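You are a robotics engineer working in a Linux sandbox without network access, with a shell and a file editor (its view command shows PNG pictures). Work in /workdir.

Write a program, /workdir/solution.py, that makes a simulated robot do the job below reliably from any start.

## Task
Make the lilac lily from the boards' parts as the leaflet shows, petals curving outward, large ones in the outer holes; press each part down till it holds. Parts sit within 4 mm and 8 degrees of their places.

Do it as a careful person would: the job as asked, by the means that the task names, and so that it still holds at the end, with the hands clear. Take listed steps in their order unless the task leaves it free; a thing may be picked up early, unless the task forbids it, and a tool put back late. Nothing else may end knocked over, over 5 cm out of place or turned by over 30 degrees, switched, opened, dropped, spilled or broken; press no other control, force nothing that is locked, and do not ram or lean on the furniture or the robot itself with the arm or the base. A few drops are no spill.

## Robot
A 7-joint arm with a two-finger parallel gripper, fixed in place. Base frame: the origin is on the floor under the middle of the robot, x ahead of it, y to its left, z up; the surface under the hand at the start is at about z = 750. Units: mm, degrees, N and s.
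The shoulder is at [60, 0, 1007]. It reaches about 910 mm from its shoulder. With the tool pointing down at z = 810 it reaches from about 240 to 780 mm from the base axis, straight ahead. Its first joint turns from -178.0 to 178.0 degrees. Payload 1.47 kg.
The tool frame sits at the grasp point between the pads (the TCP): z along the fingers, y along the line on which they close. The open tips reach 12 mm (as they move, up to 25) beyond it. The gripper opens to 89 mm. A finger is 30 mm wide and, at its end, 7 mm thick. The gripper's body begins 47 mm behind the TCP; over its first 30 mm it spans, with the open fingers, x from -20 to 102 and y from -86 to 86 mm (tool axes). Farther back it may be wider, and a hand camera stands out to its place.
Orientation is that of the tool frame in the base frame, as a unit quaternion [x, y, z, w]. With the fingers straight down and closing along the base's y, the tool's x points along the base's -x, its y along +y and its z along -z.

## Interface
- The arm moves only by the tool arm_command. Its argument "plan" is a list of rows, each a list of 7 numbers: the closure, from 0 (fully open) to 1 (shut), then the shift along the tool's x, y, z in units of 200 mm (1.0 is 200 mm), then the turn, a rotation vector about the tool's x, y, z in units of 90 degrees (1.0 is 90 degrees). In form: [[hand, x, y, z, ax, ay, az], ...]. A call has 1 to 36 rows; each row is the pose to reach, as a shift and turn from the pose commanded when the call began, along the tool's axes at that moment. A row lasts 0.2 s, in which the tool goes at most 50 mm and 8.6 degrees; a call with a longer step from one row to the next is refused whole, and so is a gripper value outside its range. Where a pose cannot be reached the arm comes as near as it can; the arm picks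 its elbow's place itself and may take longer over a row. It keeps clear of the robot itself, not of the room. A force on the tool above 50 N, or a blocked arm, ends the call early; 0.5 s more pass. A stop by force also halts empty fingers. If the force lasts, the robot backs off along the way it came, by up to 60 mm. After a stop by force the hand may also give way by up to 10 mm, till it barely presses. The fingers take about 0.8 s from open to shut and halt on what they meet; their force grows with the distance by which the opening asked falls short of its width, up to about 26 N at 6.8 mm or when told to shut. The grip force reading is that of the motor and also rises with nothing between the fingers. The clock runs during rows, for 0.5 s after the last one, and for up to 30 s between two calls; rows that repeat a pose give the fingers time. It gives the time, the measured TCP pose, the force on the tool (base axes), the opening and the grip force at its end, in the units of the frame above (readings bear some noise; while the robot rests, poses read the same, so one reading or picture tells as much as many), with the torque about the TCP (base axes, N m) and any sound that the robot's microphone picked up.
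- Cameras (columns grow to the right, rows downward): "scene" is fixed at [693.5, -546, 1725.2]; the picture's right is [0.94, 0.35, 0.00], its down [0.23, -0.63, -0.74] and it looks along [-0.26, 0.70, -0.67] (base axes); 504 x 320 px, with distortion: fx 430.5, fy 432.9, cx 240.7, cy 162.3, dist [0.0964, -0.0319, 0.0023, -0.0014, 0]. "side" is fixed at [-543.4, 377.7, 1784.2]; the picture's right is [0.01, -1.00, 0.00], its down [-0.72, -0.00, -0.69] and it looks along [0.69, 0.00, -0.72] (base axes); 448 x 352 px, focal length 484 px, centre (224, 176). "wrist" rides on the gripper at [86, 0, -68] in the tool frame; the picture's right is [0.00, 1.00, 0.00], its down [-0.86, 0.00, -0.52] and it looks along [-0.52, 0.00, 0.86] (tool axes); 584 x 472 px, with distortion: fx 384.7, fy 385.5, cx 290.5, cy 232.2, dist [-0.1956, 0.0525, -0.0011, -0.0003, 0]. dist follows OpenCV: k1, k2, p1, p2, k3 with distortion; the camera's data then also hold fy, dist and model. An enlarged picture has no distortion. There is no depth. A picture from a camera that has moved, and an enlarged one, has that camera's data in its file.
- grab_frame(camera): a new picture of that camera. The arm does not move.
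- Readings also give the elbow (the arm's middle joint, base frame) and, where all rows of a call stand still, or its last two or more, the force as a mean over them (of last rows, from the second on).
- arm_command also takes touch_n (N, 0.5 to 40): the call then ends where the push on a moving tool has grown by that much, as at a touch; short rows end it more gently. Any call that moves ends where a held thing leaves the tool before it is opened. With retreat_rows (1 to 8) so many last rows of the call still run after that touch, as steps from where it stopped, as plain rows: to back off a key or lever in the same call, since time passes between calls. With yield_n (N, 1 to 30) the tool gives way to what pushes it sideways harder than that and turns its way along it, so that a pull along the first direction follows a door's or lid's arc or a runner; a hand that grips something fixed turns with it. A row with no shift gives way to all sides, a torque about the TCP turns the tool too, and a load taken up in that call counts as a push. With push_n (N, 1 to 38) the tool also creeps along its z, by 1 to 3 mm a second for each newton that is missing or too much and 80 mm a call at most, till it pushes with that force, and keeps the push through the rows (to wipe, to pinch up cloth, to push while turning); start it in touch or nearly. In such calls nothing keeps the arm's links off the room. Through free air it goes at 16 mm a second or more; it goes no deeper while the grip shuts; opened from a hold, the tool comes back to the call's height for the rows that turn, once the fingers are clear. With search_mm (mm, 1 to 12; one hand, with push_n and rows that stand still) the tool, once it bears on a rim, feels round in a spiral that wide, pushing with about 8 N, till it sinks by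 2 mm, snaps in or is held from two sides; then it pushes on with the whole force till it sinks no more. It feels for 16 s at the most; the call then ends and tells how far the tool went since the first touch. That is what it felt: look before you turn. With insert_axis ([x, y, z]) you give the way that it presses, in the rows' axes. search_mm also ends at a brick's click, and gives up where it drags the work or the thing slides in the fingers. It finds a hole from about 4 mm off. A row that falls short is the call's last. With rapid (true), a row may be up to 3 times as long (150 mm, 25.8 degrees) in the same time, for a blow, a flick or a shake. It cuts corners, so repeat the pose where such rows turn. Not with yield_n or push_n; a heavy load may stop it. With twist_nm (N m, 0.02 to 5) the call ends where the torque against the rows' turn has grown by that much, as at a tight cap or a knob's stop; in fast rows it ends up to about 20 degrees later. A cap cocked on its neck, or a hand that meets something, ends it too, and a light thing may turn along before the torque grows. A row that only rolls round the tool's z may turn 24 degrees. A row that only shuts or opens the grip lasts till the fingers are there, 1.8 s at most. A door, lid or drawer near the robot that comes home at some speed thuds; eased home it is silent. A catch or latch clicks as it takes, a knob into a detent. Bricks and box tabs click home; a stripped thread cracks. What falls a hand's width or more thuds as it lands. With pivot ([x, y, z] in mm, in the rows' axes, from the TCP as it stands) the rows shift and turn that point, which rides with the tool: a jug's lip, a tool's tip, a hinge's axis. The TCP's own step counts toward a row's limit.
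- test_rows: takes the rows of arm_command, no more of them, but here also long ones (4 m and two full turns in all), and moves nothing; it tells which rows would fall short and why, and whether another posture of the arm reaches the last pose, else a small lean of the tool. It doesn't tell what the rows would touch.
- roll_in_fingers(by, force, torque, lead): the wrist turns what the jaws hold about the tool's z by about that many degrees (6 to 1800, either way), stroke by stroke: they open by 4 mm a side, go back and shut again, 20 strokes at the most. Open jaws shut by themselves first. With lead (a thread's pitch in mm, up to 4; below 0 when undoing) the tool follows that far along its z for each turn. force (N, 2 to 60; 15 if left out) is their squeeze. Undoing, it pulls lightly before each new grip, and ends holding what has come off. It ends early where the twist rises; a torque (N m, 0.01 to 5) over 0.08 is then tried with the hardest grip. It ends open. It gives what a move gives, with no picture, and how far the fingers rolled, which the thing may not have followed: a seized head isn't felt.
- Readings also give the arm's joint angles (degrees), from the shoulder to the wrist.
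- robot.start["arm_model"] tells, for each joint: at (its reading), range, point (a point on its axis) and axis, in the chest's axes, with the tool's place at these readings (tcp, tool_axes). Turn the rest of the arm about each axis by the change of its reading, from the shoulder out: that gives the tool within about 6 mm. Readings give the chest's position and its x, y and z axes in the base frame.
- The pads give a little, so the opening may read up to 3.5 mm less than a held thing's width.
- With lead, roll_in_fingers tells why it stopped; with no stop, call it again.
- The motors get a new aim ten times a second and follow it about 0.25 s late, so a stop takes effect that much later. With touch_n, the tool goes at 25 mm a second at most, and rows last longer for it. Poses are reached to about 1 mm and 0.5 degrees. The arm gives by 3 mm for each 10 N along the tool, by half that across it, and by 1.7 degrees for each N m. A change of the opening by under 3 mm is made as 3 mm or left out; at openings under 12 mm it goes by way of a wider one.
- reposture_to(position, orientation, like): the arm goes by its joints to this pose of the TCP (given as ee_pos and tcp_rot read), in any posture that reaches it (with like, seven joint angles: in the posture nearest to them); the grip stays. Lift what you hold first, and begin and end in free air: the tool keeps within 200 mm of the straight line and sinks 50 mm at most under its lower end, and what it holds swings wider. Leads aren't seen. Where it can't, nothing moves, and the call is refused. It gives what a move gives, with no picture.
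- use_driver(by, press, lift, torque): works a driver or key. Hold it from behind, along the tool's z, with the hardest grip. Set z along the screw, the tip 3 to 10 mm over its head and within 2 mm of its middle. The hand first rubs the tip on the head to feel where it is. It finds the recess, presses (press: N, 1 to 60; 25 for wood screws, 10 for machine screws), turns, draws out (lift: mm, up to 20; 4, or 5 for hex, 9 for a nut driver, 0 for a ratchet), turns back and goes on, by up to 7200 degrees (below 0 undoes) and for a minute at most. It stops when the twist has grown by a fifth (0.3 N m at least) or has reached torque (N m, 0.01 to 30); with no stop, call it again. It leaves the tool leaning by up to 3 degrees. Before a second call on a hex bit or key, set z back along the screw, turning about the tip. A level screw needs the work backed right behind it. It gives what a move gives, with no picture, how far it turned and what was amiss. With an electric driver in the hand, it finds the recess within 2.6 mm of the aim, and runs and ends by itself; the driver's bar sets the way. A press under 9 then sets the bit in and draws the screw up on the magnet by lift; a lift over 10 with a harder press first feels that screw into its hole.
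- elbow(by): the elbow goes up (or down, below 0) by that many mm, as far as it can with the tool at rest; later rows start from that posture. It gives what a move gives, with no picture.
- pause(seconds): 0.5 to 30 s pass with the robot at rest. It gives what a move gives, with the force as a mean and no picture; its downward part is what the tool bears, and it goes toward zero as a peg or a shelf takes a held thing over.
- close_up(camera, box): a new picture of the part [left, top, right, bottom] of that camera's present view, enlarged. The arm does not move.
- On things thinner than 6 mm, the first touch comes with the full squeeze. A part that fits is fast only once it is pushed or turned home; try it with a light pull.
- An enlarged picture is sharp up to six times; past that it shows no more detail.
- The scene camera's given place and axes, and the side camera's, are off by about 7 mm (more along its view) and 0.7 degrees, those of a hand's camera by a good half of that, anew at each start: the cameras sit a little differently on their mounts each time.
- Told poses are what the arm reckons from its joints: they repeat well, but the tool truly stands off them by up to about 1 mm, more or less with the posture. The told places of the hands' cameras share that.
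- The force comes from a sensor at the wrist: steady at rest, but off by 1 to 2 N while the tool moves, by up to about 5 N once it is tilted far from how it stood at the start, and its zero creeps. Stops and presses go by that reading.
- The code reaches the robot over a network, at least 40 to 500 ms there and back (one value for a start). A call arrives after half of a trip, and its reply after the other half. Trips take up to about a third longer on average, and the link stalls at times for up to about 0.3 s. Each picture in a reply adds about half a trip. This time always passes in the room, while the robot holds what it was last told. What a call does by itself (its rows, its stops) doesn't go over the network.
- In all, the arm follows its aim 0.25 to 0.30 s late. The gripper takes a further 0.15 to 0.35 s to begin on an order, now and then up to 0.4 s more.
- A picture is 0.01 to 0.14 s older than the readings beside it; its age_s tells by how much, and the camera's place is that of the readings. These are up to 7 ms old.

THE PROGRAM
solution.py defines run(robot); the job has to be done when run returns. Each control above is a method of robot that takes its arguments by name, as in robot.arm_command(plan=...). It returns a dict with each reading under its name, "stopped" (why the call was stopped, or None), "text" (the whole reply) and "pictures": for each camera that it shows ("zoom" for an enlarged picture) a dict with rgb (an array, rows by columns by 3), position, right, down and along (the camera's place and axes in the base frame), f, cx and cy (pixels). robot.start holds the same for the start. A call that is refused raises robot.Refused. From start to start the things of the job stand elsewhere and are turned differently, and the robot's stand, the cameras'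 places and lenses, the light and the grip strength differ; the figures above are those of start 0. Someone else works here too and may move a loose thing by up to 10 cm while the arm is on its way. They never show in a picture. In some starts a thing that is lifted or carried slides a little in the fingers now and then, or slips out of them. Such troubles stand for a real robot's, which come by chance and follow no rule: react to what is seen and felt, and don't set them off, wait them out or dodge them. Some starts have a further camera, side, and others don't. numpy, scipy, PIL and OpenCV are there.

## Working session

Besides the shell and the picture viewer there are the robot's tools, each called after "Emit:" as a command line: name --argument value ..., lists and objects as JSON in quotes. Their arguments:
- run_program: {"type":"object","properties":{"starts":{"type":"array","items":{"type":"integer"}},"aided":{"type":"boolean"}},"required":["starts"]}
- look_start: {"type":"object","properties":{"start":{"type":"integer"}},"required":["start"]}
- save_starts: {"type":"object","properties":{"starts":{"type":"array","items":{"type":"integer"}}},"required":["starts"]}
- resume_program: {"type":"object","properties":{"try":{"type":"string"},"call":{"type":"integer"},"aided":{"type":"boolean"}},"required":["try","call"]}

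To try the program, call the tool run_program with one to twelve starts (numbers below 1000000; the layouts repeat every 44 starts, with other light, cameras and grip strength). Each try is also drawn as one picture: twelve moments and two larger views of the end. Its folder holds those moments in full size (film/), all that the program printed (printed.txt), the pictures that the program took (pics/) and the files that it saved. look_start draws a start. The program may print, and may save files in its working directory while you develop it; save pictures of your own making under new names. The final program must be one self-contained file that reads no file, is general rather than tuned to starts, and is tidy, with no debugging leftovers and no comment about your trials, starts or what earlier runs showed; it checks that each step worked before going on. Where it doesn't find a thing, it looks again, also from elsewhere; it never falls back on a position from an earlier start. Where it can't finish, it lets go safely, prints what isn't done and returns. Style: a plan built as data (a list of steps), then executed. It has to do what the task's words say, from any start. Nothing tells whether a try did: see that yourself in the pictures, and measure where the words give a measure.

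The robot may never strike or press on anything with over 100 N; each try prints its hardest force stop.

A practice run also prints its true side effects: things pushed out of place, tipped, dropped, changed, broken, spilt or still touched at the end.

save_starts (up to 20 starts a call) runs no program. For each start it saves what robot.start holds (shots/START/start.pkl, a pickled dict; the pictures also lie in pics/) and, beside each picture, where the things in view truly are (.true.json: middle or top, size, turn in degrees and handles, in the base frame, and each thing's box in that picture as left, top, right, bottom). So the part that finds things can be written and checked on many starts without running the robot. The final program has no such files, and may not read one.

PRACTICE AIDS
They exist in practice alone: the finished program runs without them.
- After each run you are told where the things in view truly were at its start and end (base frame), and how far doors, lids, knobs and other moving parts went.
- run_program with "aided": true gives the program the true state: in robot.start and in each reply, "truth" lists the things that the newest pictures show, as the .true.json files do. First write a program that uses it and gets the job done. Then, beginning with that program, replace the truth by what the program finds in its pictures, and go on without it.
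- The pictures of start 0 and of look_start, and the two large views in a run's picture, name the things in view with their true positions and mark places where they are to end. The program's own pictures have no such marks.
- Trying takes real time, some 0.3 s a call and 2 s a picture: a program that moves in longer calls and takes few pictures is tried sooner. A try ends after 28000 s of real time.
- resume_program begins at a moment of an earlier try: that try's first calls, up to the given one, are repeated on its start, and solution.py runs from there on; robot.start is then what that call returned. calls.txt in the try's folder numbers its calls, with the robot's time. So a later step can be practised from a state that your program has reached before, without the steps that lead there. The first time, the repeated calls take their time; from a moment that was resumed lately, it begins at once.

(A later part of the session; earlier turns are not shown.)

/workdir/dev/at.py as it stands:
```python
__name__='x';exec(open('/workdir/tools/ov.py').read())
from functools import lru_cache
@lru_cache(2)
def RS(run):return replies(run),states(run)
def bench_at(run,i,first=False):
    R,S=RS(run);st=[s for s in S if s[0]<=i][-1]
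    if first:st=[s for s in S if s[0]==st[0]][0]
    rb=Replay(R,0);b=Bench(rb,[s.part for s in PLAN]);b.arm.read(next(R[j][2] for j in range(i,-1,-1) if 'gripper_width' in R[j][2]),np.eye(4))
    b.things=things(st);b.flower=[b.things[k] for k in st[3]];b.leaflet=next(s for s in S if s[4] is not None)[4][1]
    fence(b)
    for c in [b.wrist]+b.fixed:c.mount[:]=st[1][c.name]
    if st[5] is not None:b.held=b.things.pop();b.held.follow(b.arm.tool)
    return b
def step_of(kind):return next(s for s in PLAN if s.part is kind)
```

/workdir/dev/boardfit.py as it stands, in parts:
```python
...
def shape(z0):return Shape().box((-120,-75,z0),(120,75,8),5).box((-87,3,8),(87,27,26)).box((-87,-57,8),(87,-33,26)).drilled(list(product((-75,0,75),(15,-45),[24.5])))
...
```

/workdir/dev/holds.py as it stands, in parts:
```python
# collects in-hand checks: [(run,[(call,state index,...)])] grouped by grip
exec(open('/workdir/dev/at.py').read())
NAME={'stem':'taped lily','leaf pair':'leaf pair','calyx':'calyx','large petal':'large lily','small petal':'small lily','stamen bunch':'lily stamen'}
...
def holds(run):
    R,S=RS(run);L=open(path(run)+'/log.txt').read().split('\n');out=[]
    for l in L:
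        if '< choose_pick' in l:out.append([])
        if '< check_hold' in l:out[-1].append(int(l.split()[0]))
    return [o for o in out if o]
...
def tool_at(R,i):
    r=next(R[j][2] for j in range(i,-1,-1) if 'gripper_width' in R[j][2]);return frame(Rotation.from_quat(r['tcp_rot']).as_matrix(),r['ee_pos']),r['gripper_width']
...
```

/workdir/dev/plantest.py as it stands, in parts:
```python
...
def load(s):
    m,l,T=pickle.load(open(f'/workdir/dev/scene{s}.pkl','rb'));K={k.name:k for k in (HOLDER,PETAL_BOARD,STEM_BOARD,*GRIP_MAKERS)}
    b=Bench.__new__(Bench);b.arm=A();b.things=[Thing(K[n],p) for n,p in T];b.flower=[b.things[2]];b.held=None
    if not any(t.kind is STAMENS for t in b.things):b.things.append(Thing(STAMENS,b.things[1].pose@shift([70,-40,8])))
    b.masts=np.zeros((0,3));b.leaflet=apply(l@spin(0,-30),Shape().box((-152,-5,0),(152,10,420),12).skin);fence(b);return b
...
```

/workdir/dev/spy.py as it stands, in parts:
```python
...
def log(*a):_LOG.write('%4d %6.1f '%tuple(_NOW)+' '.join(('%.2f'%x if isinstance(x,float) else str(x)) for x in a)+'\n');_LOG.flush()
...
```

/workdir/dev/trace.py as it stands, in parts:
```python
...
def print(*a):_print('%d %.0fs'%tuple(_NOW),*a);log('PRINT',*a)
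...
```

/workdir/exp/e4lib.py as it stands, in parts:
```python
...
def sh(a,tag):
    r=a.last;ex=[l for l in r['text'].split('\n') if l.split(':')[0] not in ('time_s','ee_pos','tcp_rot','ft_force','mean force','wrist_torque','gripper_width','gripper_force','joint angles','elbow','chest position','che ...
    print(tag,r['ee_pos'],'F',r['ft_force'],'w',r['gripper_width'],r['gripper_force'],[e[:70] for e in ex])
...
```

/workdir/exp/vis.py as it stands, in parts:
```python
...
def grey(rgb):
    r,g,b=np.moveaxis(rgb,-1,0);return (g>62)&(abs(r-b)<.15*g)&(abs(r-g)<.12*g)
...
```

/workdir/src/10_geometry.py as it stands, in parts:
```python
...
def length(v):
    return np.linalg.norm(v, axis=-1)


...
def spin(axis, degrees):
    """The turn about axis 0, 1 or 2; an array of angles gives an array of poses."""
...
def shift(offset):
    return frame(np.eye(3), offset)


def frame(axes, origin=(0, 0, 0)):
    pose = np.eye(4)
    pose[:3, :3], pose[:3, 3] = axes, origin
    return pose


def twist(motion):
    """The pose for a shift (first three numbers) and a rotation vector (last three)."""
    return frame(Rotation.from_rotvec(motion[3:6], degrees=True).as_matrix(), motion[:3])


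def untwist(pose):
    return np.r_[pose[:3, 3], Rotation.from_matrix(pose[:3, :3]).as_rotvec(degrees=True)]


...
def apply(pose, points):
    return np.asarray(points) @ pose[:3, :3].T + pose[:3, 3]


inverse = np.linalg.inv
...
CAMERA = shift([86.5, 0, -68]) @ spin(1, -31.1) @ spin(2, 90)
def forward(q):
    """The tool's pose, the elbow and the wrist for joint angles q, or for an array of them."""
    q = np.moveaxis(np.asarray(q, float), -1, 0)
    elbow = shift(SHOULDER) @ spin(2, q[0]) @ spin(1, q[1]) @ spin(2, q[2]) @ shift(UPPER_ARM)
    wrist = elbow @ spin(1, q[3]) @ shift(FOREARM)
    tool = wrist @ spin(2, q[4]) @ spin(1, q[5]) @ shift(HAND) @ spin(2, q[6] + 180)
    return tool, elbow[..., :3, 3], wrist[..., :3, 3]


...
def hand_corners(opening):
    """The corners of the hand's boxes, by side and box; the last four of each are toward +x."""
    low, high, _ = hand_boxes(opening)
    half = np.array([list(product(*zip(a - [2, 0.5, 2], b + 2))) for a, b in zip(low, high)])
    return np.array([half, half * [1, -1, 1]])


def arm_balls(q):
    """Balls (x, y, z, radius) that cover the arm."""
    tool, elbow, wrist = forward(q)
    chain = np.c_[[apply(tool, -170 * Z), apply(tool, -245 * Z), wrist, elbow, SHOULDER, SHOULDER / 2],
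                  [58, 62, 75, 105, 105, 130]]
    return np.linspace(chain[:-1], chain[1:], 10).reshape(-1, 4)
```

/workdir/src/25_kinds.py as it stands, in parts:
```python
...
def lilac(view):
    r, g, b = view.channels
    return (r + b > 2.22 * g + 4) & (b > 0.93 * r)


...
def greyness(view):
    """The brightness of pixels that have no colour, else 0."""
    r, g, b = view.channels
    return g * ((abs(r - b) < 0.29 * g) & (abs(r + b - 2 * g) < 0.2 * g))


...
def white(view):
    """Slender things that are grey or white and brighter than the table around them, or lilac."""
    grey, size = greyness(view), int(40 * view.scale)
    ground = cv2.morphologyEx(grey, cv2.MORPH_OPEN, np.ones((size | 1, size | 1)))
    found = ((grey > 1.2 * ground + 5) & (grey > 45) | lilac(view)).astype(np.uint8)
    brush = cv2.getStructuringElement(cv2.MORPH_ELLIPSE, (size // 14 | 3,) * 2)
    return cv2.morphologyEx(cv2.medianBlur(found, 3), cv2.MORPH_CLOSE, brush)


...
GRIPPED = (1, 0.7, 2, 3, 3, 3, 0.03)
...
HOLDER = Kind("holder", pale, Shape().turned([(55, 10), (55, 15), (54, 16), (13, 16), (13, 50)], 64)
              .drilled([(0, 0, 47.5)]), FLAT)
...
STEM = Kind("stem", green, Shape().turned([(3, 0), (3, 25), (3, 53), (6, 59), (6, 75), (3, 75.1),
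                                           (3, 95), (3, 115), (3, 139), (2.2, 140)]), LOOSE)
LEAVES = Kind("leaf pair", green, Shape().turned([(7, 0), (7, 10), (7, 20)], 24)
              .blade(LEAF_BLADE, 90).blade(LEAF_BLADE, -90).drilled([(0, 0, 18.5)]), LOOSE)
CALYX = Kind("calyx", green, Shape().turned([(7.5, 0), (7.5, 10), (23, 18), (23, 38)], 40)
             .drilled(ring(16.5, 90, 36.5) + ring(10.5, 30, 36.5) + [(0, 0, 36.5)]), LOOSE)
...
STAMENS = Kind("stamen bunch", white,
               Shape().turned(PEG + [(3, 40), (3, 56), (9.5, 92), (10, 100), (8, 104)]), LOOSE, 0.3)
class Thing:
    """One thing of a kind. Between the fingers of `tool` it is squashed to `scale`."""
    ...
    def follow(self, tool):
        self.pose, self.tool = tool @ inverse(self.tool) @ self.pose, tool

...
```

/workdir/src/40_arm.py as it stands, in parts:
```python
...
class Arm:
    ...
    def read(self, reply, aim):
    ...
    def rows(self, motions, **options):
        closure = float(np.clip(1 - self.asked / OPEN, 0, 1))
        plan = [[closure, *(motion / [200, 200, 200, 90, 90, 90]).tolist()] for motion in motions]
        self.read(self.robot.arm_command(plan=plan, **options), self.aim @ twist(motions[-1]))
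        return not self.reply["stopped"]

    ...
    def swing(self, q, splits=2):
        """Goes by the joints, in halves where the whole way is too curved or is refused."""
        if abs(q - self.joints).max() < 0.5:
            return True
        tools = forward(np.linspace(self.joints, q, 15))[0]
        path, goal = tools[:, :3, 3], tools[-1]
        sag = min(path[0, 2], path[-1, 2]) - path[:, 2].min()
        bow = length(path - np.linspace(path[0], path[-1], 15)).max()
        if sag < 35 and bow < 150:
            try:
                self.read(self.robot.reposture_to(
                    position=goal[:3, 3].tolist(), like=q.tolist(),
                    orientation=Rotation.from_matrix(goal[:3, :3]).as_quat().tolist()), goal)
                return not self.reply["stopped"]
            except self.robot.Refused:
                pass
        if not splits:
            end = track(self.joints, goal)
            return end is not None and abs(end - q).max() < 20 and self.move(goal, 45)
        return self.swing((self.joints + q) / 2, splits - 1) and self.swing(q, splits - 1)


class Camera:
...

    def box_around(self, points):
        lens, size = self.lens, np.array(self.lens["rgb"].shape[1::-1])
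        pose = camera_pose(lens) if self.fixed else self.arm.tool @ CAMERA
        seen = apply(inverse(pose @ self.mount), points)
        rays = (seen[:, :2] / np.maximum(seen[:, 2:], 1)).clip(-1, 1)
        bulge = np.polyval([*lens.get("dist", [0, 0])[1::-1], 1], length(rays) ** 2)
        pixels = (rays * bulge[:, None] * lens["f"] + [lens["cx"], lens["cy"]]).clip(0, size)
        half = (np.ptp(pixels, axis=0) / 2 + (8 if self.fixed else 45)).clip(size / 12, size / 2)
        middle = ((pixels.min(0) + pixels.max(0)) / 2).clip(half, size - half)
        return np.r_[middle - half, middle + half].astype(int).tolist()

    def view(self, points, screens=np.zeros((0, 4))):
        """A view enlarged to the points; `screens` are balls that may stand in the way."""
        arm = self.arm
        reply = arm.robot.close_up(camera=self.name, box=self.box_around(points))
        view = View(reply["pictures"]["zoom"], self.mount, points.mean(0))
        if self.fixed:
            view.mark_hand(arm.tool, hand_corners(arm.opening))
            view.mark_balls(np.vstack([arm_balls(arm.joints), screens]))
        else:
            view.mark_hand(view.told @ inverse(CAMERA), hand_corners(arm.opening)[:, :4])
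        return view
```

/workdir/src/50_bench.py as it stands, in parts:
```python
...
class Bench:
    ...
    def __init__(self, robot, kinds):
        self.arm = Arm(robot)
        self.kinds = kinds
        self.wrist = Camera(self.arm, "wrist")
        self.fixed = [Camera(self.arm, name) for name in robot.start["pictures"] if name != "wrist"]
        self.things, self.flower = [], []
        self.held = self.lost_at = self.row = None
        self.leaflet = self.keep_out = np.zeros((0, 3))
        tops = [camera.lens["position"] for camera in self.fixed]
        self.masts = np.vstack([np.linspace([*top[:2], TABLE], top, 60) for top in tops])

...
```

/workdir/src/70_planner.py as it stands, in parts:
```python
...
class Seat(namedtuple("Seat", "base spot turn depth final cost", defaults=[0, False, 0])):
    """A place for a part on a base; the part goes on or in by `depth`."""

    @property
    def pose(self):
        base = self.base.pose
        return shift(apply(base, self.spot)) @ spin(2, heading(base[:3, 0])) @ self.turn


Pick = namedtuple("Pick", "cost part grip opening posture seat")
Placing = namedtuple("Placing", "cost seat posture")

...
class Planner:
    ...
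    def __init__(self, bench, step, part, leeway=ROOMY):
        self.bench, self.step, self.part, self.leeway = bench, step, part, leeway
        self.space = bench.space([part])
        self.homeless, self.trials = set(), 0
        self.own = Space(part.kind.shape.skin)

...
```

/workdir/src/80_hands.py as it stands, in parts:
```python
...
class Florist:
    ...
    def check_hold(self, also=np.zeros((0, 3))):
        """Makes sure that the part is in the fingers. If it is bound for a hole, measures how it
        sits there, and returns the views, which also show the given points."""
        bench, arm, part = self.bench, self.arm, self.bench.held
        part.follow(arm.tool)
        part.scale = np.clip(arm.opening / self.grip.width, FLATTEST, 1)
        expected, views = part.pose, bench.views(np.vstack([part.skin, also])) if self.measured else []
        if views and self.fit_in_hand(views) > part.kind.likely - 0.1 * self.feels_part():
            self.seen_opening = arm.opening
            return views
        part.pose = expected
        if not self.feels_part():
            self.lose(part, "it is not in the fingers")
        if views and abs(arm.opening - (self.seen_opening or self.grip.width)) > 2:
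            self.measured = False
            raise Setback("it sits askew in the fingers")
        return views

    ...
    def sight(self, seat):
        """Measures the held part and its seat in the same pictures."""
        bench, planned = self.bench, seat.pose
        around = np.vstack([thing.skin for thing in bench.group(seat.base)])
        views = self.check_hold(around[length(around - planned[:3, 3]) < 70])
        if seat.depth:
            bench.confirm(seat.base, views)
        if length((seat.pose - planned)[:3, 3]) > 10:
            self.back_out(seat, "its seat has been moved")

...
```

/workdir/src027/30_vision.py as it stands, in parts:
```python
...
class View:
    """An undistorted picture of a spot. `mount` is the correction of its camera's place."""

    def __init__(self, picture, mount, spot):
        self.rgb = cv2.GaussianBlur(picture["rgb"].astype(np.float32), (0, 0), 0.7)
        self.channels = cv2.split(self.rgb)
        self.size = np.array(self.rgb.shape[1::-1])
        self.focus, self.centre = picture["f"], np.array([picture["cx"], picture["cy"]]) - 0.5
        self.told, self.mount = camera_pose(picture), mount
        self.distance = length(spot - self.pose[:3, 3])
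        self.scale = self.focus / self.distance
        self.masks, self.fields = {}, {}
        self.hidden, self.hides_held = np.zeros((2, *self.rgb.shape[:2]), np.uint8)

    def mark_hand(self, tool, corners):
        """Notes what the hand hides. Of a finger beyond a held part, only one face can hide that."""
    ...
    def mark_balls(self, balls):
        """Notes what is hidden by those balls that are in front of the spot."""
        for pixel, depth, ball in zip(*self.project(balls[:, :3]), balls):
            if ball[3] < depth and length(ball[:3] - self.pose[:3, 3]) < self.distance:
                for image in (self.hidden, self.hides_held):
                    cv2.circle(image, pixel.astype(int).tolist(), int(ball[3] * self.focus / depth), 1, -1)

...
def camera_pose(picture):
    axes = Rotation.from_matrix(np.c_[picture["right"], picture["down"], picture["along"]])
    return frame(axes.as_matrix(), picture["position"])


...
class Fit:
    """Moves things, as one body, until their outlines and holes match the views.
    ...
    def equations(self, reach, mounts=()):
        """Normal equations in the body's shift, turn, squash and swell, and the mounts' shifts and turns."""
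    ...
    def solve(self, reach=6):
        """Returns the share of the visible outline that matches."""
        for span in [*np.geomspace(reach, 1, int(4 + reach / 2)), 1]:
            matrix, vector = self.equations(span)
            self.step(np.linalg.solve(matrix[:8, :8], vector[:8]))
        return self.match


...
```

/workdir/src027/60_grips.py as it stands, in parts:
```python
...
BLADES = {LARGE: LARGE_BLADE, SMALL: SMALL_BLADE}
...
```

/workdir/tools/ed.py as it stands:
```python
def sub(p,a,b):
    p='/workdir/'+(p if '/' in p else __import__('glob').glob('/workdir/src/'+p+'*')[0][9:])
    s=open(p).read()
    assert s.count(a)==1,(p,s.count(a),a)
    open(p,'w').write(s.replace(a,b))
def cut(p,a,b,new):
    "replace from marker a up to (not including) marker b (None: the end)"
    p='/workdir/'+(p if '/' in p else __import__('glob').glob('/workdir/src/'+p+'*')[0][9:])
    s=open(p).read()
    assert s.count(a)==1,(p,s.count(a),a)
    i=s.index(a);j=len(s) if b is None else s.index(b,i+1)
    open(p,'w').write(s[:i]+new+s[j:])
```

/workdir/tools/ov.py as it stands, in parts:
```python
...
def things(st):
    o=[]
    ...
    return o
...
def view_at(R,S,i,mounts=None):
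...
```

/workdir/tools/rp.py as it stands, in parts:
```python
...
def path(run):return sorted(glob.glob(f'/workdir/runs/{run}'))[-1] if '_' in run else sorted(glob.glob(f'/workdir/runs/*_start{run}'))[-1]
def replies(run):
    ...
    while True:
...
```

```bash
cd /workdir && export OMP_NUM_THREADS=1 && cat > /tmp/e.py <<'EOF'
from ed import *
cut('25','    grey, size = greyness(view)','    brush =','''    grey, size = greyness(view), min(250, int(50 * view.scale))
    ground = cv2.medianBlur(grey.astype(np.uint8), size | 1)
    found = ((grey > 1.3 * ground + 5) & (grey > 45) | lilac(view)).astype(np.uint8)
''')
sub('25','size // 14','size // 17')
EOF
PYTHONPATH=tools python /tmp/e.py; cat dev/off.py | head -20; cat > /tmp/h.py <<'EOF'
import sys;runs=sys.argv[1:];sys.argv=sys.argv[:1]
exec(open('/workdir/dev/holds.py').read())
def views_for(R,S,i,th):
    V=[view_at(R,S,j) for j in (i-2,i-1,i)]
    for v in V:v.distance=length(th.middle-v.pose[:3,3]);v.scale=v.focus/v.distance
    return V
for run in runs:
    R,S=RS(run)
    for h in holds(run):
        if len(h)<3 or R[h[0]][0]!='close_up':continue
        first=things([s for s in S if s[0]==h[0]][0])[-1];out=''
        for i in h[1:3]:
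            T=things([s for s in S if s[0]==i][0])[:-1];tool,w=tool_at(R,i);first.follow(tool);V=views_for(R,S,i,first)
            pads=tool@shift(12*Z)@spin(1,np.degrees(np.arctan2(-tool[2,0],-tool[2,2])));r=[]
            for fr in ((0,0,0,0,0,0,0),(.15,0,2,0,0,0,0),GRIPPED):
                t=Thing(first.kind,first.pose,first.tool,first.scale);f=Fit([t],V,T,fr,pads);f.solve(8);r.append((f.match,f.matched,(t.foot-first.foot)[:3,3]))
            out+=' | %.2f/%d'%r[0][:2]+''.join(' %.2f/%d (%.1f,%.1f)'%(a,b,length(c[:2]),c[2]) for a,b,c in r[1:])
        print(run[-2:],h[0],first.kind.name[:5],'w%.0f'%w,out,flush=True)
EOF
python /tmp/h.py 028_start10 028_start24 > /tmp/a.out & python /tmp/h.py 028_start17 028_start7 ; wait; cat /tmp/a.out
```

```text
import sys,glob,time;sys.path.insert(0,'/workdir/tools')
from rp import *
for f in sorted(glob.glob('/workdir/src/*.py')):exec(compile(open(f).read(),f,'exec'))
np.set_printoptions(precision=1,suppress=True,linewidth=200)
NAME={'holder':'stem holder','petal board':'petal board','stem board':'stem board','stem':'taped lily','leaf pair':'leaf pair','calyx':'calyx','large petal':'large lily','small petal':'small lily','stamen bunch':'lily stamen'}
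def truths(R):
    T={}
    for n,kw,r in R:
        for t in r.get('truth') or []:T[t['name'],tuple(t['centre'])]=t
    return list(T.values())
def centre(th):
    c=th.kind.shape.corners;m=(c.min(0)+c.max(0))/2
    if th.kind.freedom is FLAT:m[2]=c[:,2].max()/2
    return apply(th.pose,m)
def err(th,T):
    c=centre(th);t=[t for t in T if NAME[th.kind.name] in t['name']]
    if not t:return np.full(4,np.nan)
    t=min(t,key=lambda t:length(c-t['centre']));return np.r_[c-t['centre'],between(th.pose[:3,2],Z)-t['tilt']]
def overlay(v,things):
    im=v.rgb.clip(0,255).astype(np.uint8).copy()
17 40 stem w6  | 0.85/227 0.91/242 (0.2,-0.2) 0.92/244 (0.3,0.1) | 0.84/209 0.83/207 (0.1,-0.4) 0.82/204 (0.2,-0.4)
17 75 leaf  w13  | 0.62/174 0.73/201 (0.0,1.1) 0.74/205 (0.5,0.9) | 0.15/38 0.28/71 (0.0,2.7) 0.74/176 (1.0,0.6)
17 108 calyx w46  | 0.66/137 0.72/150 (0.0,0.5) 0.70/143 (0.9,1.0) | 0.60/101 0.61/103 (0.0,0.6) 0.63/98 (1.1,1.0)
17 156 large w17  | 0.40/72 0.37/67 (0.1,-0.7) 0.75/143 (1.5,-1.3) | 0.58/105 0.62/113 (0.0,-0.6) 0.68/126 (1.1,-0.6)
17 192 large w5  | 0.72/179 0.81/200 (0.4,0.8) 0.88/222 (0.2,1.1) | 0.45/105 0.53/123 (0.5,1.0) 0.70/162 (0.3,1.4)
17 236 large w18  | 0.64/146 0.72/164 (0.3,0.9) 0.80/180 (1.0,0.7) | 0.31/51 0.46/76 (0.1,2.7) 0.74/120 (1.8,0.8)
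17 295 large w5  | 0.45/95 0.46/97 (0.3,0.4) 0.84/181 (4.8,-0.1) | 0.45/101 0.46/103 (0.2,-0.3) 0.71/160 (4.8,0.3)
17 339 large w18  | 0.77/199 0.77/196 (0.1,-0.3) 0.80/206 (0.3,-0.2) | 0.68/151 0.71/158 (0.1,-0.4) 0.71/157 (0.7,0.4)
17 375 small w4  | 0.71/150 0.71/153 (0.1,0.1) 0.83/183 (1.0,0.4) | 0.67/142 0.68/144 (0.1,0.4) 0.71/152 (0.5,0.8)
17 413 small w13  | 0.43/70 0.41/66 (0.0,-0.5) 0.72/120 (7.8,2.8) | 0.41/64 0.42/65 (0.0,-0.1) 0.68/101 (8.0,2.0)
17 486 small w13  | 0.62/112 0.65/118 (0.1,-0.1) 0.76/139 (3.0,0.7) | 0.68/114 0.67/112 (0.1,0.1) 0.75/117 (2.5,0.7)
17 574 small w4  | 0.54/136 0.72/179 (0.4,0.5) 0.83/205 (1.6,0.2) | 0.42/94 0.62/141 (0.5,0.0) 0.73/166 (1.8,0.4)
17 611 small w13  | 0.53/76 0.61/87 (0.1,1.4) 0.84/121 (2.2,1.3) | 0.59/64 0.59/64 (0.0,-0.2) 0.72/78 (1.8,0.5)
t7 40 stem w6  | 0.83/206 0.84/207 (0.0,0.8) 0.84/208 (0.5,0.7) | 0.69/162 0.75/176 (0.2,0.9) 0.79/185 (0.8,0.7)
t7 316 leaf  w12  | 0.70/174 0.70/174 (0.1,0.6) 0.85/224 (0.5,0.7) | 0.77/199 0.78/199 (0.0,0.2) 0.89/233 (0.7,0.6)
t7 349 calyx w46  | 0.69/116 0.77/127 (0.1,0.6) 0.76/129 (0.5,0.4) | 0.70/101 0.67/98 (0.1,0.4) 0.72/103 (0.4,0.2)
t7 389 large w5  | 0.57/66 0.64/72 (0.4,0.9) 0.69/79 (1.3,0.3) | 0.42/33 0.42/34 (0.2,0.4) 0.55/43 (2.4,0.4)
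t7 423 large w17  | 0.77/172 0.77/168 (0.0,0.4) 0.89/182 (0.2,0.4) | 0.68/147 0.67/143 (0.1,0.4) 0.77/154 (0.4,0.3)
t7 460 large w5  | 0.56/67 0.61/73 (0.7,1.5) 0.74/89 (1.0,-0.0) | 0.57/69 0.52/64 (0.6,1.2) 0.65/78 (1.4,-0.0)
t7 494 large w17  | 0.22/31 0.22/31 (0.1,-0.5) 0.51/67 (1.6,0.3) | 0.29/38 0.28/37 (0.1,-0.4) 0.46/58 (1.4,0.5)
t7 540 large w4  | 0.76/160 0.78/163 (0.4,-0.6) 0.82/168 (0.1,-0.4) | 0.67/135 0.76/157 (0.4,-0.3) 0.83/170 (0.9,-0.8)
t7 588 large w17  | 0.75/103 0.75/104 (0.0,-0.2) 0.78/113 (0.5,0.0) | 0.49/80 0.49/81 (0.0,0.1) 0.73/123 (1.1,0.1)
t7 628 small w5  | 0.55/76 0.59/79 (0.2,1.0) 0.77/103 (3.6,1.1) | 0.45/63 0.51/75 (0.2,1.3) 0.66/93 (3.9,0.8)
t7 661 small w4  | 0.03/2 0.05/3 (0.1,-3.1) 0.05/3 (2.8,-2.1) | 0.04/3 0.09/6 (0.1,-2.8) 0.29/26 (8.4,-6.3)
t7 783 small w4  | 0.43/55 0.47/59 (0.1,-0.6) 0.71/91 (1.0,0.8) | 0.36/43 0.34/40 (0.1,-0.8) 0.56/67 (0.7,1.1)
t7 817 small w13  | 0.19/21 0.14/16 (0.0,0.8) 0.58/60 (4.0,0.8) | 0.62/81 0.75/98 (0.0,1.3) 0.76/99 (0.4,1.2)
t7 895 small w4  | 0.30/18 0.52/33 (0.6,-3.0) 0.74/54 (3.2,0.9) | 0.23/15 0.31/20 (0.3,-1.3) 0.66/47 (3.2,0.7)
t7 931 small w13  | 0.62/99 0.62/98 (0.1,-0.5) 0.92/151 (0.9,0.0) | 0.78/69 0.78/69 (0.0,-0.5) 0.80/71 (0.4,-0.6)
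t7 998 small w4  | 0.61/78 0.66/84 (0.4,1.7) 0.71/91 (0.8,0.8) | 0.66/87 0.67/88 (0.1,0.6) 0.62/85 (0.2,0.2)
t7 1032 small w13  | 0.43/79 0.43/79 (0.1,-1.4) 0.90/160 (2.1,0.2) | 0.17/15 0.13/12 (0.0,-1.3) 0.82/71 (1.6,-0.9)
10 40 stem w6  | 0.80/172 0.80/174 (0.2,0.8) 0.86/210 (1.0,1.0) | 0.71/125 0.74/130 (0.1,0.7) 0.80/142 (1.3,0.4)
10 77 leaf  w12  | 0.10/23 0.49/118 (0.1,3.3) 0.77/188 (1.1,2.1) | 0.12/28 0.54/134 (0.1,3.4) 0.81/203 (1.0,2.4)
10 110 calyx w46  | 0.46/94 0.55/114 (0.1,-0.9) 0.76/158 (0.8,-0.8) | 0.37/61 0.36/60 (0.1,0.0) 0.72/119 (1.3,0.1)
10 149 large w17  | 0.44/87 0.43/85 (0.0,-0.6) 0.81/163 (1.6,-0.7) | 0.80/154 0.84/160 (0.1,-0.6) 0.88/167 (0.7,0.2)
10 181 large w18  | 0.40/76 0.40/78 (0.1,0.6) 0.83/143 (4.0,2.0) | 0.31/54 0.35/62 (0.1,1.0) 0.80/127 (3.4,1.3)
10 218 large w6  | 0.38/58 0.42/65 (0.8,0.9) 0.50/78 (1.4,0.2) | 0.29/43 0.36/55 (1.2,1.4) 0.48/74 (2.4,0.7)
10 252 large w18  | 0.50/92 0.55/102 (0.0,-1.7) 0.72/136 (0.6,-0.9) | 0.66/122 0.68/128 (0.0,-0.6) 0.68/127 (0.6,-0.2)
10 288 large w5  | 0.35/63 0.42/76 (0.8,-1.7) 0.68/121 (2.5,-1.0) | 0.45/87 0.43/85 (0.6,-1.2) 0.68/128 (0.9,-0.2)
10 321 large w18  | 0.12/25 0.22/45 (0.1,-2.7) 0.66/133 (2.3,-0.7) | 0.14/25 0.13/24 (0.0,-1.0) 0.54/98 (2.7,-0.3)
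10 359 small w4  | 0.50/68 0.54/71 (0.1,-0.4) 0.69/91 (8.0,0.3) | 0.40/55 0.39/52 (0.0,-0.1) 0.49/67 (6.8,-0.3)
10 395 small w13  | 0.23/25 0.26/33 (0.0,-1.6) 0.69/86 (2.4,-0.5) | 0.09/11 0.10/13 (0.0,-1.6) 0.62/82 (2.7,0.3)
10 456 small w4  | 0.15/23 0.29/45 (0.7,-3.6) 0.63/106 (2.4,0.1) | 0.15/25 0.15/24 (0.5,-2.4) 0.53/92 (2.6,0.4)
10 490 small w13  | 0.73/94 0.74/96 (0.0,0.3) 0.86/96 (3.2,1.2) | 0.85/116 0.83/114 (0.0,0.4) 0.82/116 (0.1,0.8)
10 532 small w4  | 0.42/30 0.51/37 (0.2,1.2) 0.83/62 (2.5,0.0) | 0.36/29 0.28/23 (0.1,0.6) 0.72/61 (3.9,-0.4)
10 566 small w13  | 0.74/77 0.76/80 (0.0,-1.2) 0.85/90 (2.0,-0.2) | 0.57/62 0.69/74 (0.0,-0.6) 0.89/93 (1.8,-0.2)
10 615 stame w21  | 0.12/11 0.22/17 (0.1,-3.9) 0.35/33 (2.0,1.2) | 0.11/4 0.11/4 (0.0,-1.5) 0.24/9 (2.1,-1.5)
10 707 stame w21  | 0.27/34 0.27/35 (0.0,-0.0) 0.45/57 (3.6,-0.0) | 0.15/8 0.18/10 (0.0,-1.6) 0.29/16 (2.3,2.1)
10 843 stame w20  | 0.10/12 0.10/11 (0.0,0.5) 0.35/43 (1.2,-1.2) | 0.09/6 0.11/8 (0.0,3.1) 0.13/10 (1.0,2.9)
10 949 stame w21  | 0.36/25 0.29/20 (0.0,-0.4) 0.42/28 (1.2,-0.3) | 0.19/4 0.16/3 (0.0,-1.0) 0.28/5 (0.2,-1.0)
24 40 stem w6  | 0.55/178 0.56/179 (0.3,-0.9) 0.86/299 (2.0,-0.8) | 0.84/252 0.84/255 (0.1,-0.5) 0.84/259 (0.5,-0.6)
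24 76 leaf  w12  | 0.78/188 0.78/191 (0.1,-0.3) 0.82/201 (0.4,-0.2) | 0.83/193 0.80/185 (0.0,0.3) 0.81/185 (0.2,0.2)
24 109 calyx w46  | 0.74/135 0.76/138 (0.0,0.2) 0.85/159 (0.8,0.1) | 0.82/154 0.86/161 (0.1,0.1) 0.83/156 (0.4,0.1)
24 145 large w17  | 0.73/133 0.82/150 (0.2,0.8) 0.87/159 (0.7,1.0) | 0.73/142 0.83/161 (0.2,0.8) 0.83/161 (0.6,0.8)
24 182 large w17  | 0.52/80 0.55/93 (0.0,-0.6) 0.88/149 (1.0,-0.8) | 0.46/62 0.48/65 (0.1,-0.5) 0.76/110 (0.9,-0.4)
24 219 large w5  | 0.63/78 0.59/73 (0.4,-0.7) 0.80/91 (0.8,1.3) | 0.43/48 0.45/50 (0.1,0.1) 0.62/64 (0.6,1.4)
24 253 large w17  | 0.21/35 0.25/42 (0.1,1.4) 0.74/135 (1.6,0.7) | 0.34/56 0.46/77 (0.2,0.7) 0.67/118 (1.2,0.9)
24 303 small w4  | 0.52/106 0.52/106 (0.1,-0.0) 0.86/172 (3.6,1.1) | 0.44/93 0.45/94 (0.1,0.3) 0.73/156 (4.0,0.7)
24 337 small w13  | 0.66/108 0.70/114 (0.1,0.5) 0.83/145 (1.1,0.5) | 0.81/125 0.82/126 (0.0,0.1) 0.85/131 (0.5,0.6)
24 416 small w4  | 0.77/143 0.84/157 (0.2,-0.5) 0.88/163 (0.3,-0.3) | 0.69/115 0.74/121 (0.2,-0.5) 0.82/133 (0.6,-0.3)
24 489 small w4  | 0.37/45 0.59/71 (0.3,0.4) 0.89/101 (1.1,0.5) | 0.34/38 0.34/38 (0.2,0.7) 0.81/82 (1.1,0.8)
24 524 small w13  | 0.77/119 0.78/124 (0.0,-0.3) 0.78/123 (1.1,-0.7) | 0.62/69 0.62/69 (0.0,-0.0) 0.75/83 (3.3,-0.7)
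```

```bash
cd /workdir && export OMP_NUM_THREADS=1 && cat > /tmp/n.py <<'EOF'
exec(open('/workdir/dev/at.py').read())
np.set_printoptions(precision=2)
for run in ('028_start10','028_start17','028_start24'):
    R=replies(run);A=[];aim=None;D=[]
    for i,(n,k,r) in enumerate(R):
        if n=='reposture_to':aim=frame(Rotation.from_quat(k['orientation']).as_matrix(),k['position'])
        elif n=='arm_command' and abs(np.array(k['plan'])[:,1:]).max()>0:aim=None
        if n in('reposture_to','arm_command'):tool=frame(Rotation.from_quat(r['tcp_rot']).as_matrix(),r['ee_pos']);q=r['joint angles']
        if n=='close_up' and k['camera']=='wrist' and aim is not None:
            cam=camera_pose(r['pictures']['zoom'])@inverse(CAMERA)
            A.append([untwist(inverse(a)@b) for a,b in((tool,cam),(aim,tool),(aim,cam),(aim,forward(q)[0]))])
            last=r
    A=np.array(A);print(run,len(A))
    for j,nm in enumerate(('tool-cam','aim-tool','aim-cam','aim-fk')):print(nm,np.median(A[:,j],0),1.48*np.median(abs(A[:,j]-np.median(A[:,j],0)),0))
print(last.keys(),last['text'][:600])
EOF
python /tmp/n.py
```

```text
028_start10 68
tool-cam [-0.03 -0.29  0.11  0.03 -0.02 -0.03] [1.01 0.91 0.36 0.1  0.12 0.08]
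aim-tool [-0.07 -0.03 -0.06  0.   -0.02  0.02] [0.37 0.33 0.27 0.14 0.14 0.12]
aim-cam [-0.16 -0.38  0.01  0.05 -0.04 -0.02] [0.96 0.92 0.35 0.16 0.15 0.11]
aim-fk [-0.08 -0.02 -0.02  0.01 -0.02  0.03] [0.51 0.47 0.4  0.15 0.11 0.13]
028_start17 59
tool-cam [ 0.32 -0.09  0.08 -0.02 -0.02 -0.02] [0.47 0.44 0.31 0.08 0.07 0.08]
aim-tool [ 0.02 -0.07 -0.02  0.03 -0.02 -0.04] [0.44 0.3  0.3  0.15 0.15 0.15]
aim-cam [ 0.14  0.01  0.03  0.03 -0.06 -0.04] [0.56 0.61 0.26 0.09 0.14 0.15]
aim-fk [ 0.03 -0.09 -0.05  0.01 -0.04 -0.01] [0.39 0.5  0.29 0.14 0.11 0.17]
028_start24 74
tool-cam [ 0.19  0.15 -0.03  0.   -0.04 -0.01] [0.65 0.68 0.3  0.06 0.07 0.08]
aim-tool [ 0.02 -0.02  0.12 -0.02  0.02 -0.02] [0.49 0.35 0.41 0.14 0.16 0.19]
aim-cam [ 0.2   0.3   0.12 -0.02 -0.03 -0.06] [0.63 0.65 0.37 0.09 0.14 0.13]
aim-fk [ 0.13  0.02  0.07 -0.02 -0.01 -0.01] [0.43 0.49 0.54 0.13 0.16 0.17]
dict_keys(['stopped', 'text', '0.83 times; it has an f, cx and cy of its own', 'truth', 'pictures']) 0.83 times; it has an f, cx and cy of its own
```

```bash
cd /workdir && export OMP_NUM_THREADS=1 && cat > /tmp/n.py <<'EOF'
exec(open('/workdir/dev/at.py').read())
np.set_printoptions(precision=2)
for run in ('028_start10','028_start17','028_start24','028_start7'):
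    R=replies(run);A=[];P=[];Q=[]
    for i,(n,k,r) in enumerate(R):
        if n in('reposture_to','arm_command'):tool=frame(Rotation.from_quat(r['tcp_rot']).as_matrix(),r['ee_pos']);q=r['joint angles'];ch=r['chest position'],r['chest axes'];nm=n
        if n=='close_up' and k['camera']=='wrist':
            cam=camera_pose(r['pictures']['zoom'])@inverse(CAMERA)
            A.append(np.r_[(cam-tool)[:3,3],untwist(cam@inverse(tool))[3:]]);P.append(tool[:3,3]);Q.append(q)
            if run[-2:]=='10' and 390<i<470:print(i,nm[:3],A[-1],tool[:3,3],ch[0],r['pictures']['zoom'].get('age_s'))
    A=np.array(A);P=np.c_[P,np.ones(len(P))];print(run,A.mean(0),A.std(0),'linear resid',(A-P@np.linalg.lstsq(P,A)[0]).std(0))
EOF
python /tmp/n.py
```

```text
393 arm [ 0.92  0.64  0.08  0.09 -0.13 -0.02] [368.1 362.3 909.3] [-0.0, 0.1, 1007.0] 0.081
400 rep [ 0.39  0.52 -0.04  0.02 -0.13 -0.  ] [ 547.9  -20.7 1079.2] [-0.0, 0.1, 1007.0] 0.068
404 arm [ 0.9   1.01  0.38  0.1  -0.2   0.06] [ 547.5  -20.8 1036.5] [-0.0, 0.1, 1007.0] 0.076
412 arm [ 1.11  0.71  0.19  0.   -0.1  -0.01] [ 548.1  -21.3 1023.6] [-0.1, 0.1, 1007.0] 0.089
419 rep [ 1.   -0.05  0.65  0.18 -0.31 -0.03] [ 546.7  -20.9 1079.2] [-0.0, 0.1, 1007.0] 0.071
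423 arm [ 0.52  0.64  0.16  0.02 -0.1   0.04] [ 547.1  -20.9 1034.3] [-0.0, 0.1, 1007.0] 0.085
428 arm [ 0.99  0.86  0.26  0.04 -0.16  0.05] [ 547.1  -21.7 1015.4] [-0.0, 0.1, 1007.0] 0.093
439 arm [ 1.14  0.61  0.46  0.11 -0.17  0.06] [ 531.6  -25.2 1030.9] [-0.0, 0.1, 1007.0] 0.07
444 rep [ 0.79  0.45 -0.01  0.01 -0.12  0.19] [263.3 249.6 841.2] [-0.0, 0.1, 1007.0] 0.07
454 arm [ 1.12  0.74 -0.26  0.11 -0.12  0.09] [268.6 212.4 842.3] [-0.0, 0.1, 1007.0] 0.079
460 rep [ 0.52  0.77  0.22  0.05 -0.16  0.08] [354.9 336.9 871.2] [-0.0, 0.1, 1007.0] 0.074
465 arm [ 0.76  0.6   0.21  0.07 -0.07 -0.02] [352.8 335.8 831.8] [-0.0, 0.1, 1007.0] 0.067
028_start10 [ 0.87  0.63  0.08  0.07 -0.11  0.04] [0.26 0.25 0.3  0.06 0.06 0.07] linear resid [0.25 0.25 0.29 0.06 0.06 0.07]
028_start17 [ 0.41 -0.45 -0.02  0.04  0.01  0.03] [0.22 0.2  0.25 0.06 0.07 0.06] linear resid [0.21 0.19 0.24 0.06 0.07 0.06]
028_start24 [ 0.33 -0.61  0.08  0.04  0.01  0.02] [0.37 0.29 0.32 0.06 0.08 0.08] linear resid [0.37 0.29 0.31 0.06 0.07 0.08]
028_start7 [-0.5  -0.82  0.1   0.    0.01  0.06] [0.28 0.28 0.34 0.07 0.09 0.08] linear resid [0.28 0.28 0.33 0.07 0.09 0.08]
```

```bash
cd /workdir && export OMP_NUM_THREADS=1 && cat > /tmp/e.py <<'EOF'
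from ed import *
sub('30','def __init__(self, picture, mount, spot):','def __init__(self, picture, told, mount, spot):')
sub('30','self.told, self.mount = camera_pose(picture), mount','self.told, self.mount = told, mount')
sub('30',"`mount` is the correction of its camera's place.","`mount` is the correction of its camera's `told` pose.")
cut('40','    def box_around','        rays =','''    @property
    def told(self):
        return camera_pose(self.lens) if self.fixed else self.arm.tool @ CAMERA

    def box_around(self, points):
        lens, size = self.lens, np.array(self.lens["rgb"].shape[1::-1])
        seen = apply(inverse(self.told @ self.mount), points)
''')
cut('40','        view = View(reply','        return view','''        view = View(reply["pictures"]["zoom"], self.told, self.mount, points.mean(0))
        view.mark_hand(arm.tool, hand_corners(arm.opening)[:, :None if self.fixed else 4])
        if self.fixed:
            view.mark_balls(np.vstack([arm_balls(arm.joints), screens]))
''')
EOF
PYTHONPATH=tools python /tmp/e.py; cat > /tmp/n.py <<'EOF'
exec(open('/workdir/dev/at.py').read())
np.set_printoptions(precision=2);A=[]
for f in glob.glob('shots/*/start.pkl'):
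    r=pickle.load(open(f,'rb'));tool=frame(Rotation.from_quat(r['tcp_rot']).as_matrix(),r['ee_pos']);A.append(untwist(inverse(tool@CAMERA)@camera_pose(r['pictures']['wrist'])))
A=np.array(A);print(len(A),A.mean(0),abs(A).max(0))
R=replies('028_start10')
for c in('scene','side'):print(c,np.max([abs(untwist(inverse(camera_pose(R[0][2]['pictures'][c]))@camera_pose(r['pictures']['zoom']))) for n,k,r in R if n=='close_up' and k['camera']==c],0))
EOF
python /tmp/n.py
cat >> dev/holds.py <<'EOF'
def views_for(R,S,i,th):
    V=[view_at(R,S,j) for j in (i-2,i-1,i)]
    for v in V:v.distance=length(th.middle-v.pose[:3,3]);v.scale=v.focus/v.distance
    return V
def debias(R):
    "for runs up to 028: moves the tool readings into the cameras' frame"
    A=[]
    for i,(n,k,r) in enumerate(R):
        if n=='close_up' and k['camera']=='wrist':tool=tool_at(R,i)[0];cam=camera_pose(r['pictures']['zoom'])@inverse(CAMERA);A.append(np.r_[(cam-tool)[:3,3],untwist(cam@inverse(tool))[3:]])
    m=np.mean(A,0)
    for n,k,r in R:
        if 'gripper_width' in r:r['ee_pos']=r['ee_pos']+m[:3];r['tcp_rot']=(Rotation.from_rotvec(m[3:],degrees=True)*Rotation.from_quat(r['tcp_rot'])).as_quat()
EOF
cat > /tmp/h.py <<'EOF'
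import sys,re;runs=sys.argv[1:];sys.argv=sys.argv[:1]
exec(open('/workdir/dev/holds.py').read())
for run in runs:
    R,S=RS(run);debias(R);L=open(path(run)+'/log.txt').read().split('\n')
    for h in holds(run):
        if len(h)<3 or R[h[0]][0]!='close_up':continue
        first=things([s for s in S if s[0]==h[0]][0])[-1];out=''
        if first.kind in (STEM,CALYX):continue
        d=np.array(next(l for l in L if '< check_hold' in l and int(l.split()[0])==h[0]).split('[')[1].split(']')[0].split(),float)
        first.pose=first.tool@inverse(twist(d))@inverse(first.tool)@first.pose
        for i in h[:3]:
            T=things([s for s in S if s[0]==i][0])[:-1];tool,w=tool_at(R,i);first.follow(tool);V=views_for(R,S,i,first)
            pads=tool@shift(12*Z)@spin(1,np.degrees(np.arctan2(-tool[2,0],-tool[2,2])));r=[]
            if i==h[0]:
                if first.kind is STAMENS:first.scale=1
                f=Fit([first],V,T,GRIPPED,pads);f.solve(8);out='%.2f y%.1f'%(f.match,f.motion[1]);continue
            for fr in ((0,0,0,0,0,0,0),(.15,0,2,0,0,0,0),GRIPPED):
                t=Thing(first.kind,first.pose,first.tool,first.scale);f=Fit([t],V,T,fr,pads);f.solve(8);r.append((f.match,f.matched,(t.foot-first.foot)[:3,3]))
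            out+='|%d'%(100*r[0][0])+''.join(' %d(%.0f,%.0f)'%(100*a,length(c[:2]),c[2]) for a,b,c in r[1:])
        print(run[-2:],h[0],first.kind.name[:2],'w%.0f'%w,out,flush=True)
EOF
python /tmp/h.py 028_start10 028_start24 > /tmp/a.out & python /tmp/h.py 028_start17 028_start7 ; wait; cat /tmp/a.out
```

```text
54 [-0.03 -0.08  0.03 -0.03  0.01  0.01] [1.14 1.08 1.72 0.16 0.21 0.13]
scene [0. 0. 0. 0. 0. 0.]
side [0. 0. 0. 0. 0. 0.]
17 75 le w13 0.73 y-0.2|58 70(0,1) 79(1,1)|15 27(0,3) 75(1,1)
17 156 la w17 0.82 y-1.7|72 75(0,-1) 76(1,-1)|63 65(0,-1) 67(1,-1)
17 192 la w5 0.82 y-1.7|68 87(1,1) 87(0,1)|57 69(0,1) 68(0,1)
17 236 la w18 0.65 y-0.8|41 55(0,2) 81(2,1)|33 41(0,2) 74(3,1)
17 295 la w5 0.84 y-0.8|50 55(0,1) 83(4,0)|51 51(0,-0) 71(4,0)
17 339 la w18 0.71 y-1.1|77 77(0,-0) 79(0,0)|68 72(0,-0) 71(1,0)
17 375 sm w4 0.78 y-1.1|78 82(0,-0) 82(1,0)|65 70(0,0) 70(0,0)
17 413 sm w13 0.73 y-0.7|42 43(0,-0) 70(10,4)|40 41(0,-0) 66(9,2)
17 486 sm w13 0.80 y-1.5|63 64(0,0) 75(3,1)|70 69(0,0) 73(3,1)
17 574 sm w4 0.57 y-0.7|81 81(0,0) 82(0,0)|68 72(0,0) 73(0,0)
17 611 sm w13 0.63 y-0.7|34 36(0,1) 81(4,2)|38 39(0,0) 71(3,1)
t7 316 le w12 0.85 y-0.5|78 77(0,0) 80(0,0)|81 83(0,0) 86(0,0)
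t7 389 la w5 0.82 y-0.2|67 72(0,1) 71(2,0)|43 58(1,2) 55(1,1)
t7 423 la w17 0.85 y-0.6|80 83(0,1) 90(0,0)|77 77(0,0) 77(0,0)
t7 460 la w5 0.76 y-0.1|73 75(0,-0) 72(1,-0)|60 58(0,0) 64(1,-0)
t7 494 la w17 0.84 y-0.8|51 51(0,-0) 54(0,-0)|47 46(0,-0) 47(1,-0)
t7 540 la w4 0.77 y0.1|68 73(0,-0) 82(2,-0)|73 72(0,-0) 83(2,-1)
t7 588 la w17 0.92 y-0.8|71 70(0,-1) 77(1,-0)|74 74(0,-0) 75(1,-0)
t7 628 sm w5 0.72 y-1.3|52 52(0,0) 77(4,1)|42 44(0,1) 66(4,1)
t7 661 sm w4 0.76 y-1.6|3 4(0,-3) 4(2,-1)|7 3(0,-2) 5(3,-1)
t7 783 sm w4 0.80 y-0.0|45 52(0,-1) 68(1,1)|45 45(0,-1) 57(1,1)
t7 817 sm w13 0.87 y-0.6|48 49(0,1) 61(2,1)|75 80(0,1) 79(0,1)
t7 895 sm w4 0.81 y-1.6|23 21(0,0) 82(5,1)|10 16(0,0) 64(5,1)
t7 931 sm w13 0.84 y-1.1|86 89(0,-1) 91(1,-0)|75 76(0,-0) 86(1,-1)
t7 998 sm w4 0.72 y-0.2|68 69(0,1) 71(0,0)|66 66(0,-1) 69(1,-0)
t7 1032 sm w13 0.82 y-0.9|87 87(0,1) 92(1,1)|80 80(0,-0) 87(0,0)
10 77 le w12 0.84 y-0.4|43 79(0,3) 80(0,2)|41 79(0,3) 81(0,2)
10 149 la w17 0.93 y-0.6|76 80(0,-1) 80(1,-0)|78 80(0,-1) 89(1,0)
10 181 la w18 0.91 y-0.8|55 64(0,1) 87(2,2)|57 62(0,2) 81(2,2)
10 218 la w6 0.77 y-1.3|42 42(0,-0) 52(1,0)|34 38(0,-0) 52(3,0)
10 252 la w18 0.90 y-0.6|67 69(0,-2) 67(0,-1)|67 69(0,-0) 72(1,-0)
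10 288 la w5 0.74 y-0.7|38 41(0,0) 70(1,-0)|38 38(0,0) 67(1,-0)
10 321 la w18 0.87 y-0.6|61 60(0,-0) 65(0,-0)|53 53(0,-0) 56(1,-1)
10 359 sm w4 0.73 y-0.1|50 49(0,0) 69(9,0)|34 37(0,0) 43(7,-1)
10 395 sm w13 0.91 y-1.0|64 65(0,-0) 69(2,-0)|67 67(0,0) 65(0,0)
10 456 sm w4 0.80 y-1.2|57 56(0,1) 59(1,0)|45 49(0,1) 50(0,1)
10 490 sm w13 0.80 y-0.2|73 77(0,0) 85(3,1)|77 76(0,0) 81(0,0)
10 532 sm w4 0.83 y-0.8|66 72(0,1) 79(1,-0)|51 57(0,0) 78(2,-1)
10 566 sm w13 0.89 y-1.0|81 82(0,-0) 86(1,0)|89 88(0,-0) 87(0,-0)
10 615 st w21 0.64 y0.4|21 32(0,4) 41(4,1)|7 12(0,-3) 38(1,-2)
10 707 st w21 0.74 y-0.1|39 40(0,1) 41(0,1)|16 14(0,-2) 18(1,0)
10 843 st w20 0.68 y-0.3|25 24(0,1) 33(2,1)|11 10(0,-5) 16(1,-4)
10 949 st w21 0.66 y-0.8|21 20(0,-1) 25(1,0)|17 20(0,-1) 20(0,-0)
24 76 le w12 0.84 y-0.3|77 79(0,-0) 81(0,-0)|82 80(0,0) 80(0,0)
24 145 la w17 0.94 y0.4|71 71(0,0) 87(0,1)|70 72(0,0) 84(1,1)
24 182 la w17 0.89 y0.2|84 85(0,-0) 89(0,-1)|79 76(0,-0) 76(0,-0)
24 219 la w5 0.84 y-0.1|76 77(0,-0) 78(1,0)|59 62(0,0) 60(1,0)
24 253 la w17 0.88 y-0.3|72 75(0,1) 73(1,1)|67 67(0,0) 70(1,0)
24 303 sm w4 0.87 y0.8|48 51(0,0) 86(4,1)|39 41(0,0) 71(4,1)
24 337 sm w13 0.87 y-0.0|80 82(0,0) 84(0,1)|85 83(0,-0) 84(1,1)
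24 416 sm w4 0.75 y-0.8|79 79(0,-0) 87(1,-0)|67 66(0,-0) 81(1,-0)
24 489 sm w4 0.85 y-0.2|84 87(0,0) 87(0,0)|73 82(0,1) 80(0,1)
24 524 sm w13 0.91 y-0.2|76 76(0,0) 78(1,-0)|66 65(0,-0) 73(2,-1)
```

```bash
cd /workdir && export OMP_NUM_THREADS=1 && cat > /tmp/h2.py <<'EOF'
import sys,re;runs=sys.argv[1:];sys.argv=sys.argv[:1]
exec(open('/workdir/dev/holds.py').read())
def off(G,v,T,pads=None):
    m0=v.mount.copy();v.mount=v.mount.copy();f=Fit(G,[v],T,(0,)*7,pads);p0=apply(inverse(v.pose),G[-1].middle)
    for span in (5,4,3,2,1.5,1,1):
        M,b=f.equations(span,[v.mount]);k=[7,8,9];x=np.linalg.solve(M[np.ix_(k,k)]+1e-1*np.eye(3),b[k]);f.motion[7]+=x[0];v.mount[:]=v.mount@shift([x[1],x[2],0])
    d=apply(inverse(v.pose),G[-1].middle)-p0;v.mount=m0;return '%4.1f,%4.1f(%d/%d)'%(d[0],d[1],100*f.match,f.matched)
for run in runs:
    R,S=RS(run);debias(R)
    for h in holds(run):
        if len(h)<3 or R[h[0]][0]!='close_up':continue
        i=h[2];st=[s for s in S if s[0]==i][0];T=things(st);th=T.pop();G=[T[k] for k in st[3] if T[k].kind is not LEAVES and T[k].kind is not HOLDER]
        if th.kind not in BLADES or length((th.middle-G[0].middle)[:2])>60:continue
        V=views_for(R,S,i,th);print(run[-2:],i,th.kind.name[:2],' '.join(off(G,v,T) for v in V))
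EOF
python /tmp/h2.py 028_start10 028_start24 > /tmp/a.out & python /tmp/h2.py 028_start17 028_start7 ; wait; cat /tmp/a.out;  python tools/ov.py 3 0.9 028_start17:411-413,419-421
```

```text
17 167 la -0.0, 0.2(83/71) -0.1, 0.2(73/114)  0.2, 0.6(62/57)
17 247 la -0.9,-0.7(77/123) -0.2,-0.3(74/143) -0.2, 0.0(80/116)
17 350 la -0.7,-0.0(78/152) -0.1,-0.3(76/184) -0.1,-0.2(77/156)
17 425 sm -1.1,-0.2(80/166)  0.0,-0.2(74/246) -0.7,-0.3(87/68)
17 497 sm -0.9,-0.3(90/267) -0.2,-0.0(78/326) -0.6, 0.1(90/189)
17 622 sm -0.3,-0.2(59/170)  0.3,-0.0(76/270)  0.1, 0.1(86/212)
t7 434 la -0.3,-0.3(80/76)  0.1, 0.1(90/120)  0.1, 0.2(75/63)
t7 505 la -0.5,-0.3(86/140) -0.1, 0.0(85/144)  0.3,-0.1(82/174)
t7 601 la -0.6, 0.0(77/177)  0.0, 0.1(81/196) -0.1,-0.4(82/134)
t7 672 sm -0.5, 0.1(77/216) -0.0, 0.2(67/228)  0.1,-0.3(73/169)
t7 828 sm -0.3,-0.8(87/219)  0.0, 0.1(65/200)  0.0,-0.2(74/140)
t7 941 sm  0.3,-0.4(88/249)  0.2, 0.1(60/185) -0.0, 0.0(75/181)
t7 1043 sm -0.4, 0.1(92/271)  0.1,-0.1(60/202)  0.2,-0.0(77/196)
10 192 la -0.1, 0.1(85/74) -0.0,-0.8(91/116)  0.3, 0.2(86/65)
10 263 la  0.0,-0.8(87/119) -0.2,-0.0(81/166)  0.3, 0.5(71/25)
10 333 la -1.2,-1.2(83/156) -0.3,-0.3(75/219)  0.3, 0.6(76/103)
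10 406 sm -0.7,-1.3(69/166) -0.2,-0.4(74/269)  0.6, 0.1(74/164)
10 501 sm -0.5,-0.2(77/176) -0.0,-0.5(66/217)  0.4, 0.3(78/171)
10 577 sm  0.5,-0.7(72/183) -0.1,-0.2(69/227)  0.2, 0.4(71/213)
24 157 la  0.1,-0.5(80/76) -0.0,-0.0(74/29) -0.4,-0.5(72/93)
24 193 la -0.0,-0.1(88/112) -0.1,-1.9(47/9)  0.1,-0.2(63/100)
24 265 la -0.1,-0.1(89/196) -0.2,-0.1(80/53) -0.1,-0.2(67/167)
24 348 sm -0.0, 0.1(89/221) -0.3,-0.1(77/47)  0.0, 0.0(68/223)
24 535 sm -0.1,-0.2(83/210) -0.2,-0.1(81/49) -0.1,-0.1(61/153)
```

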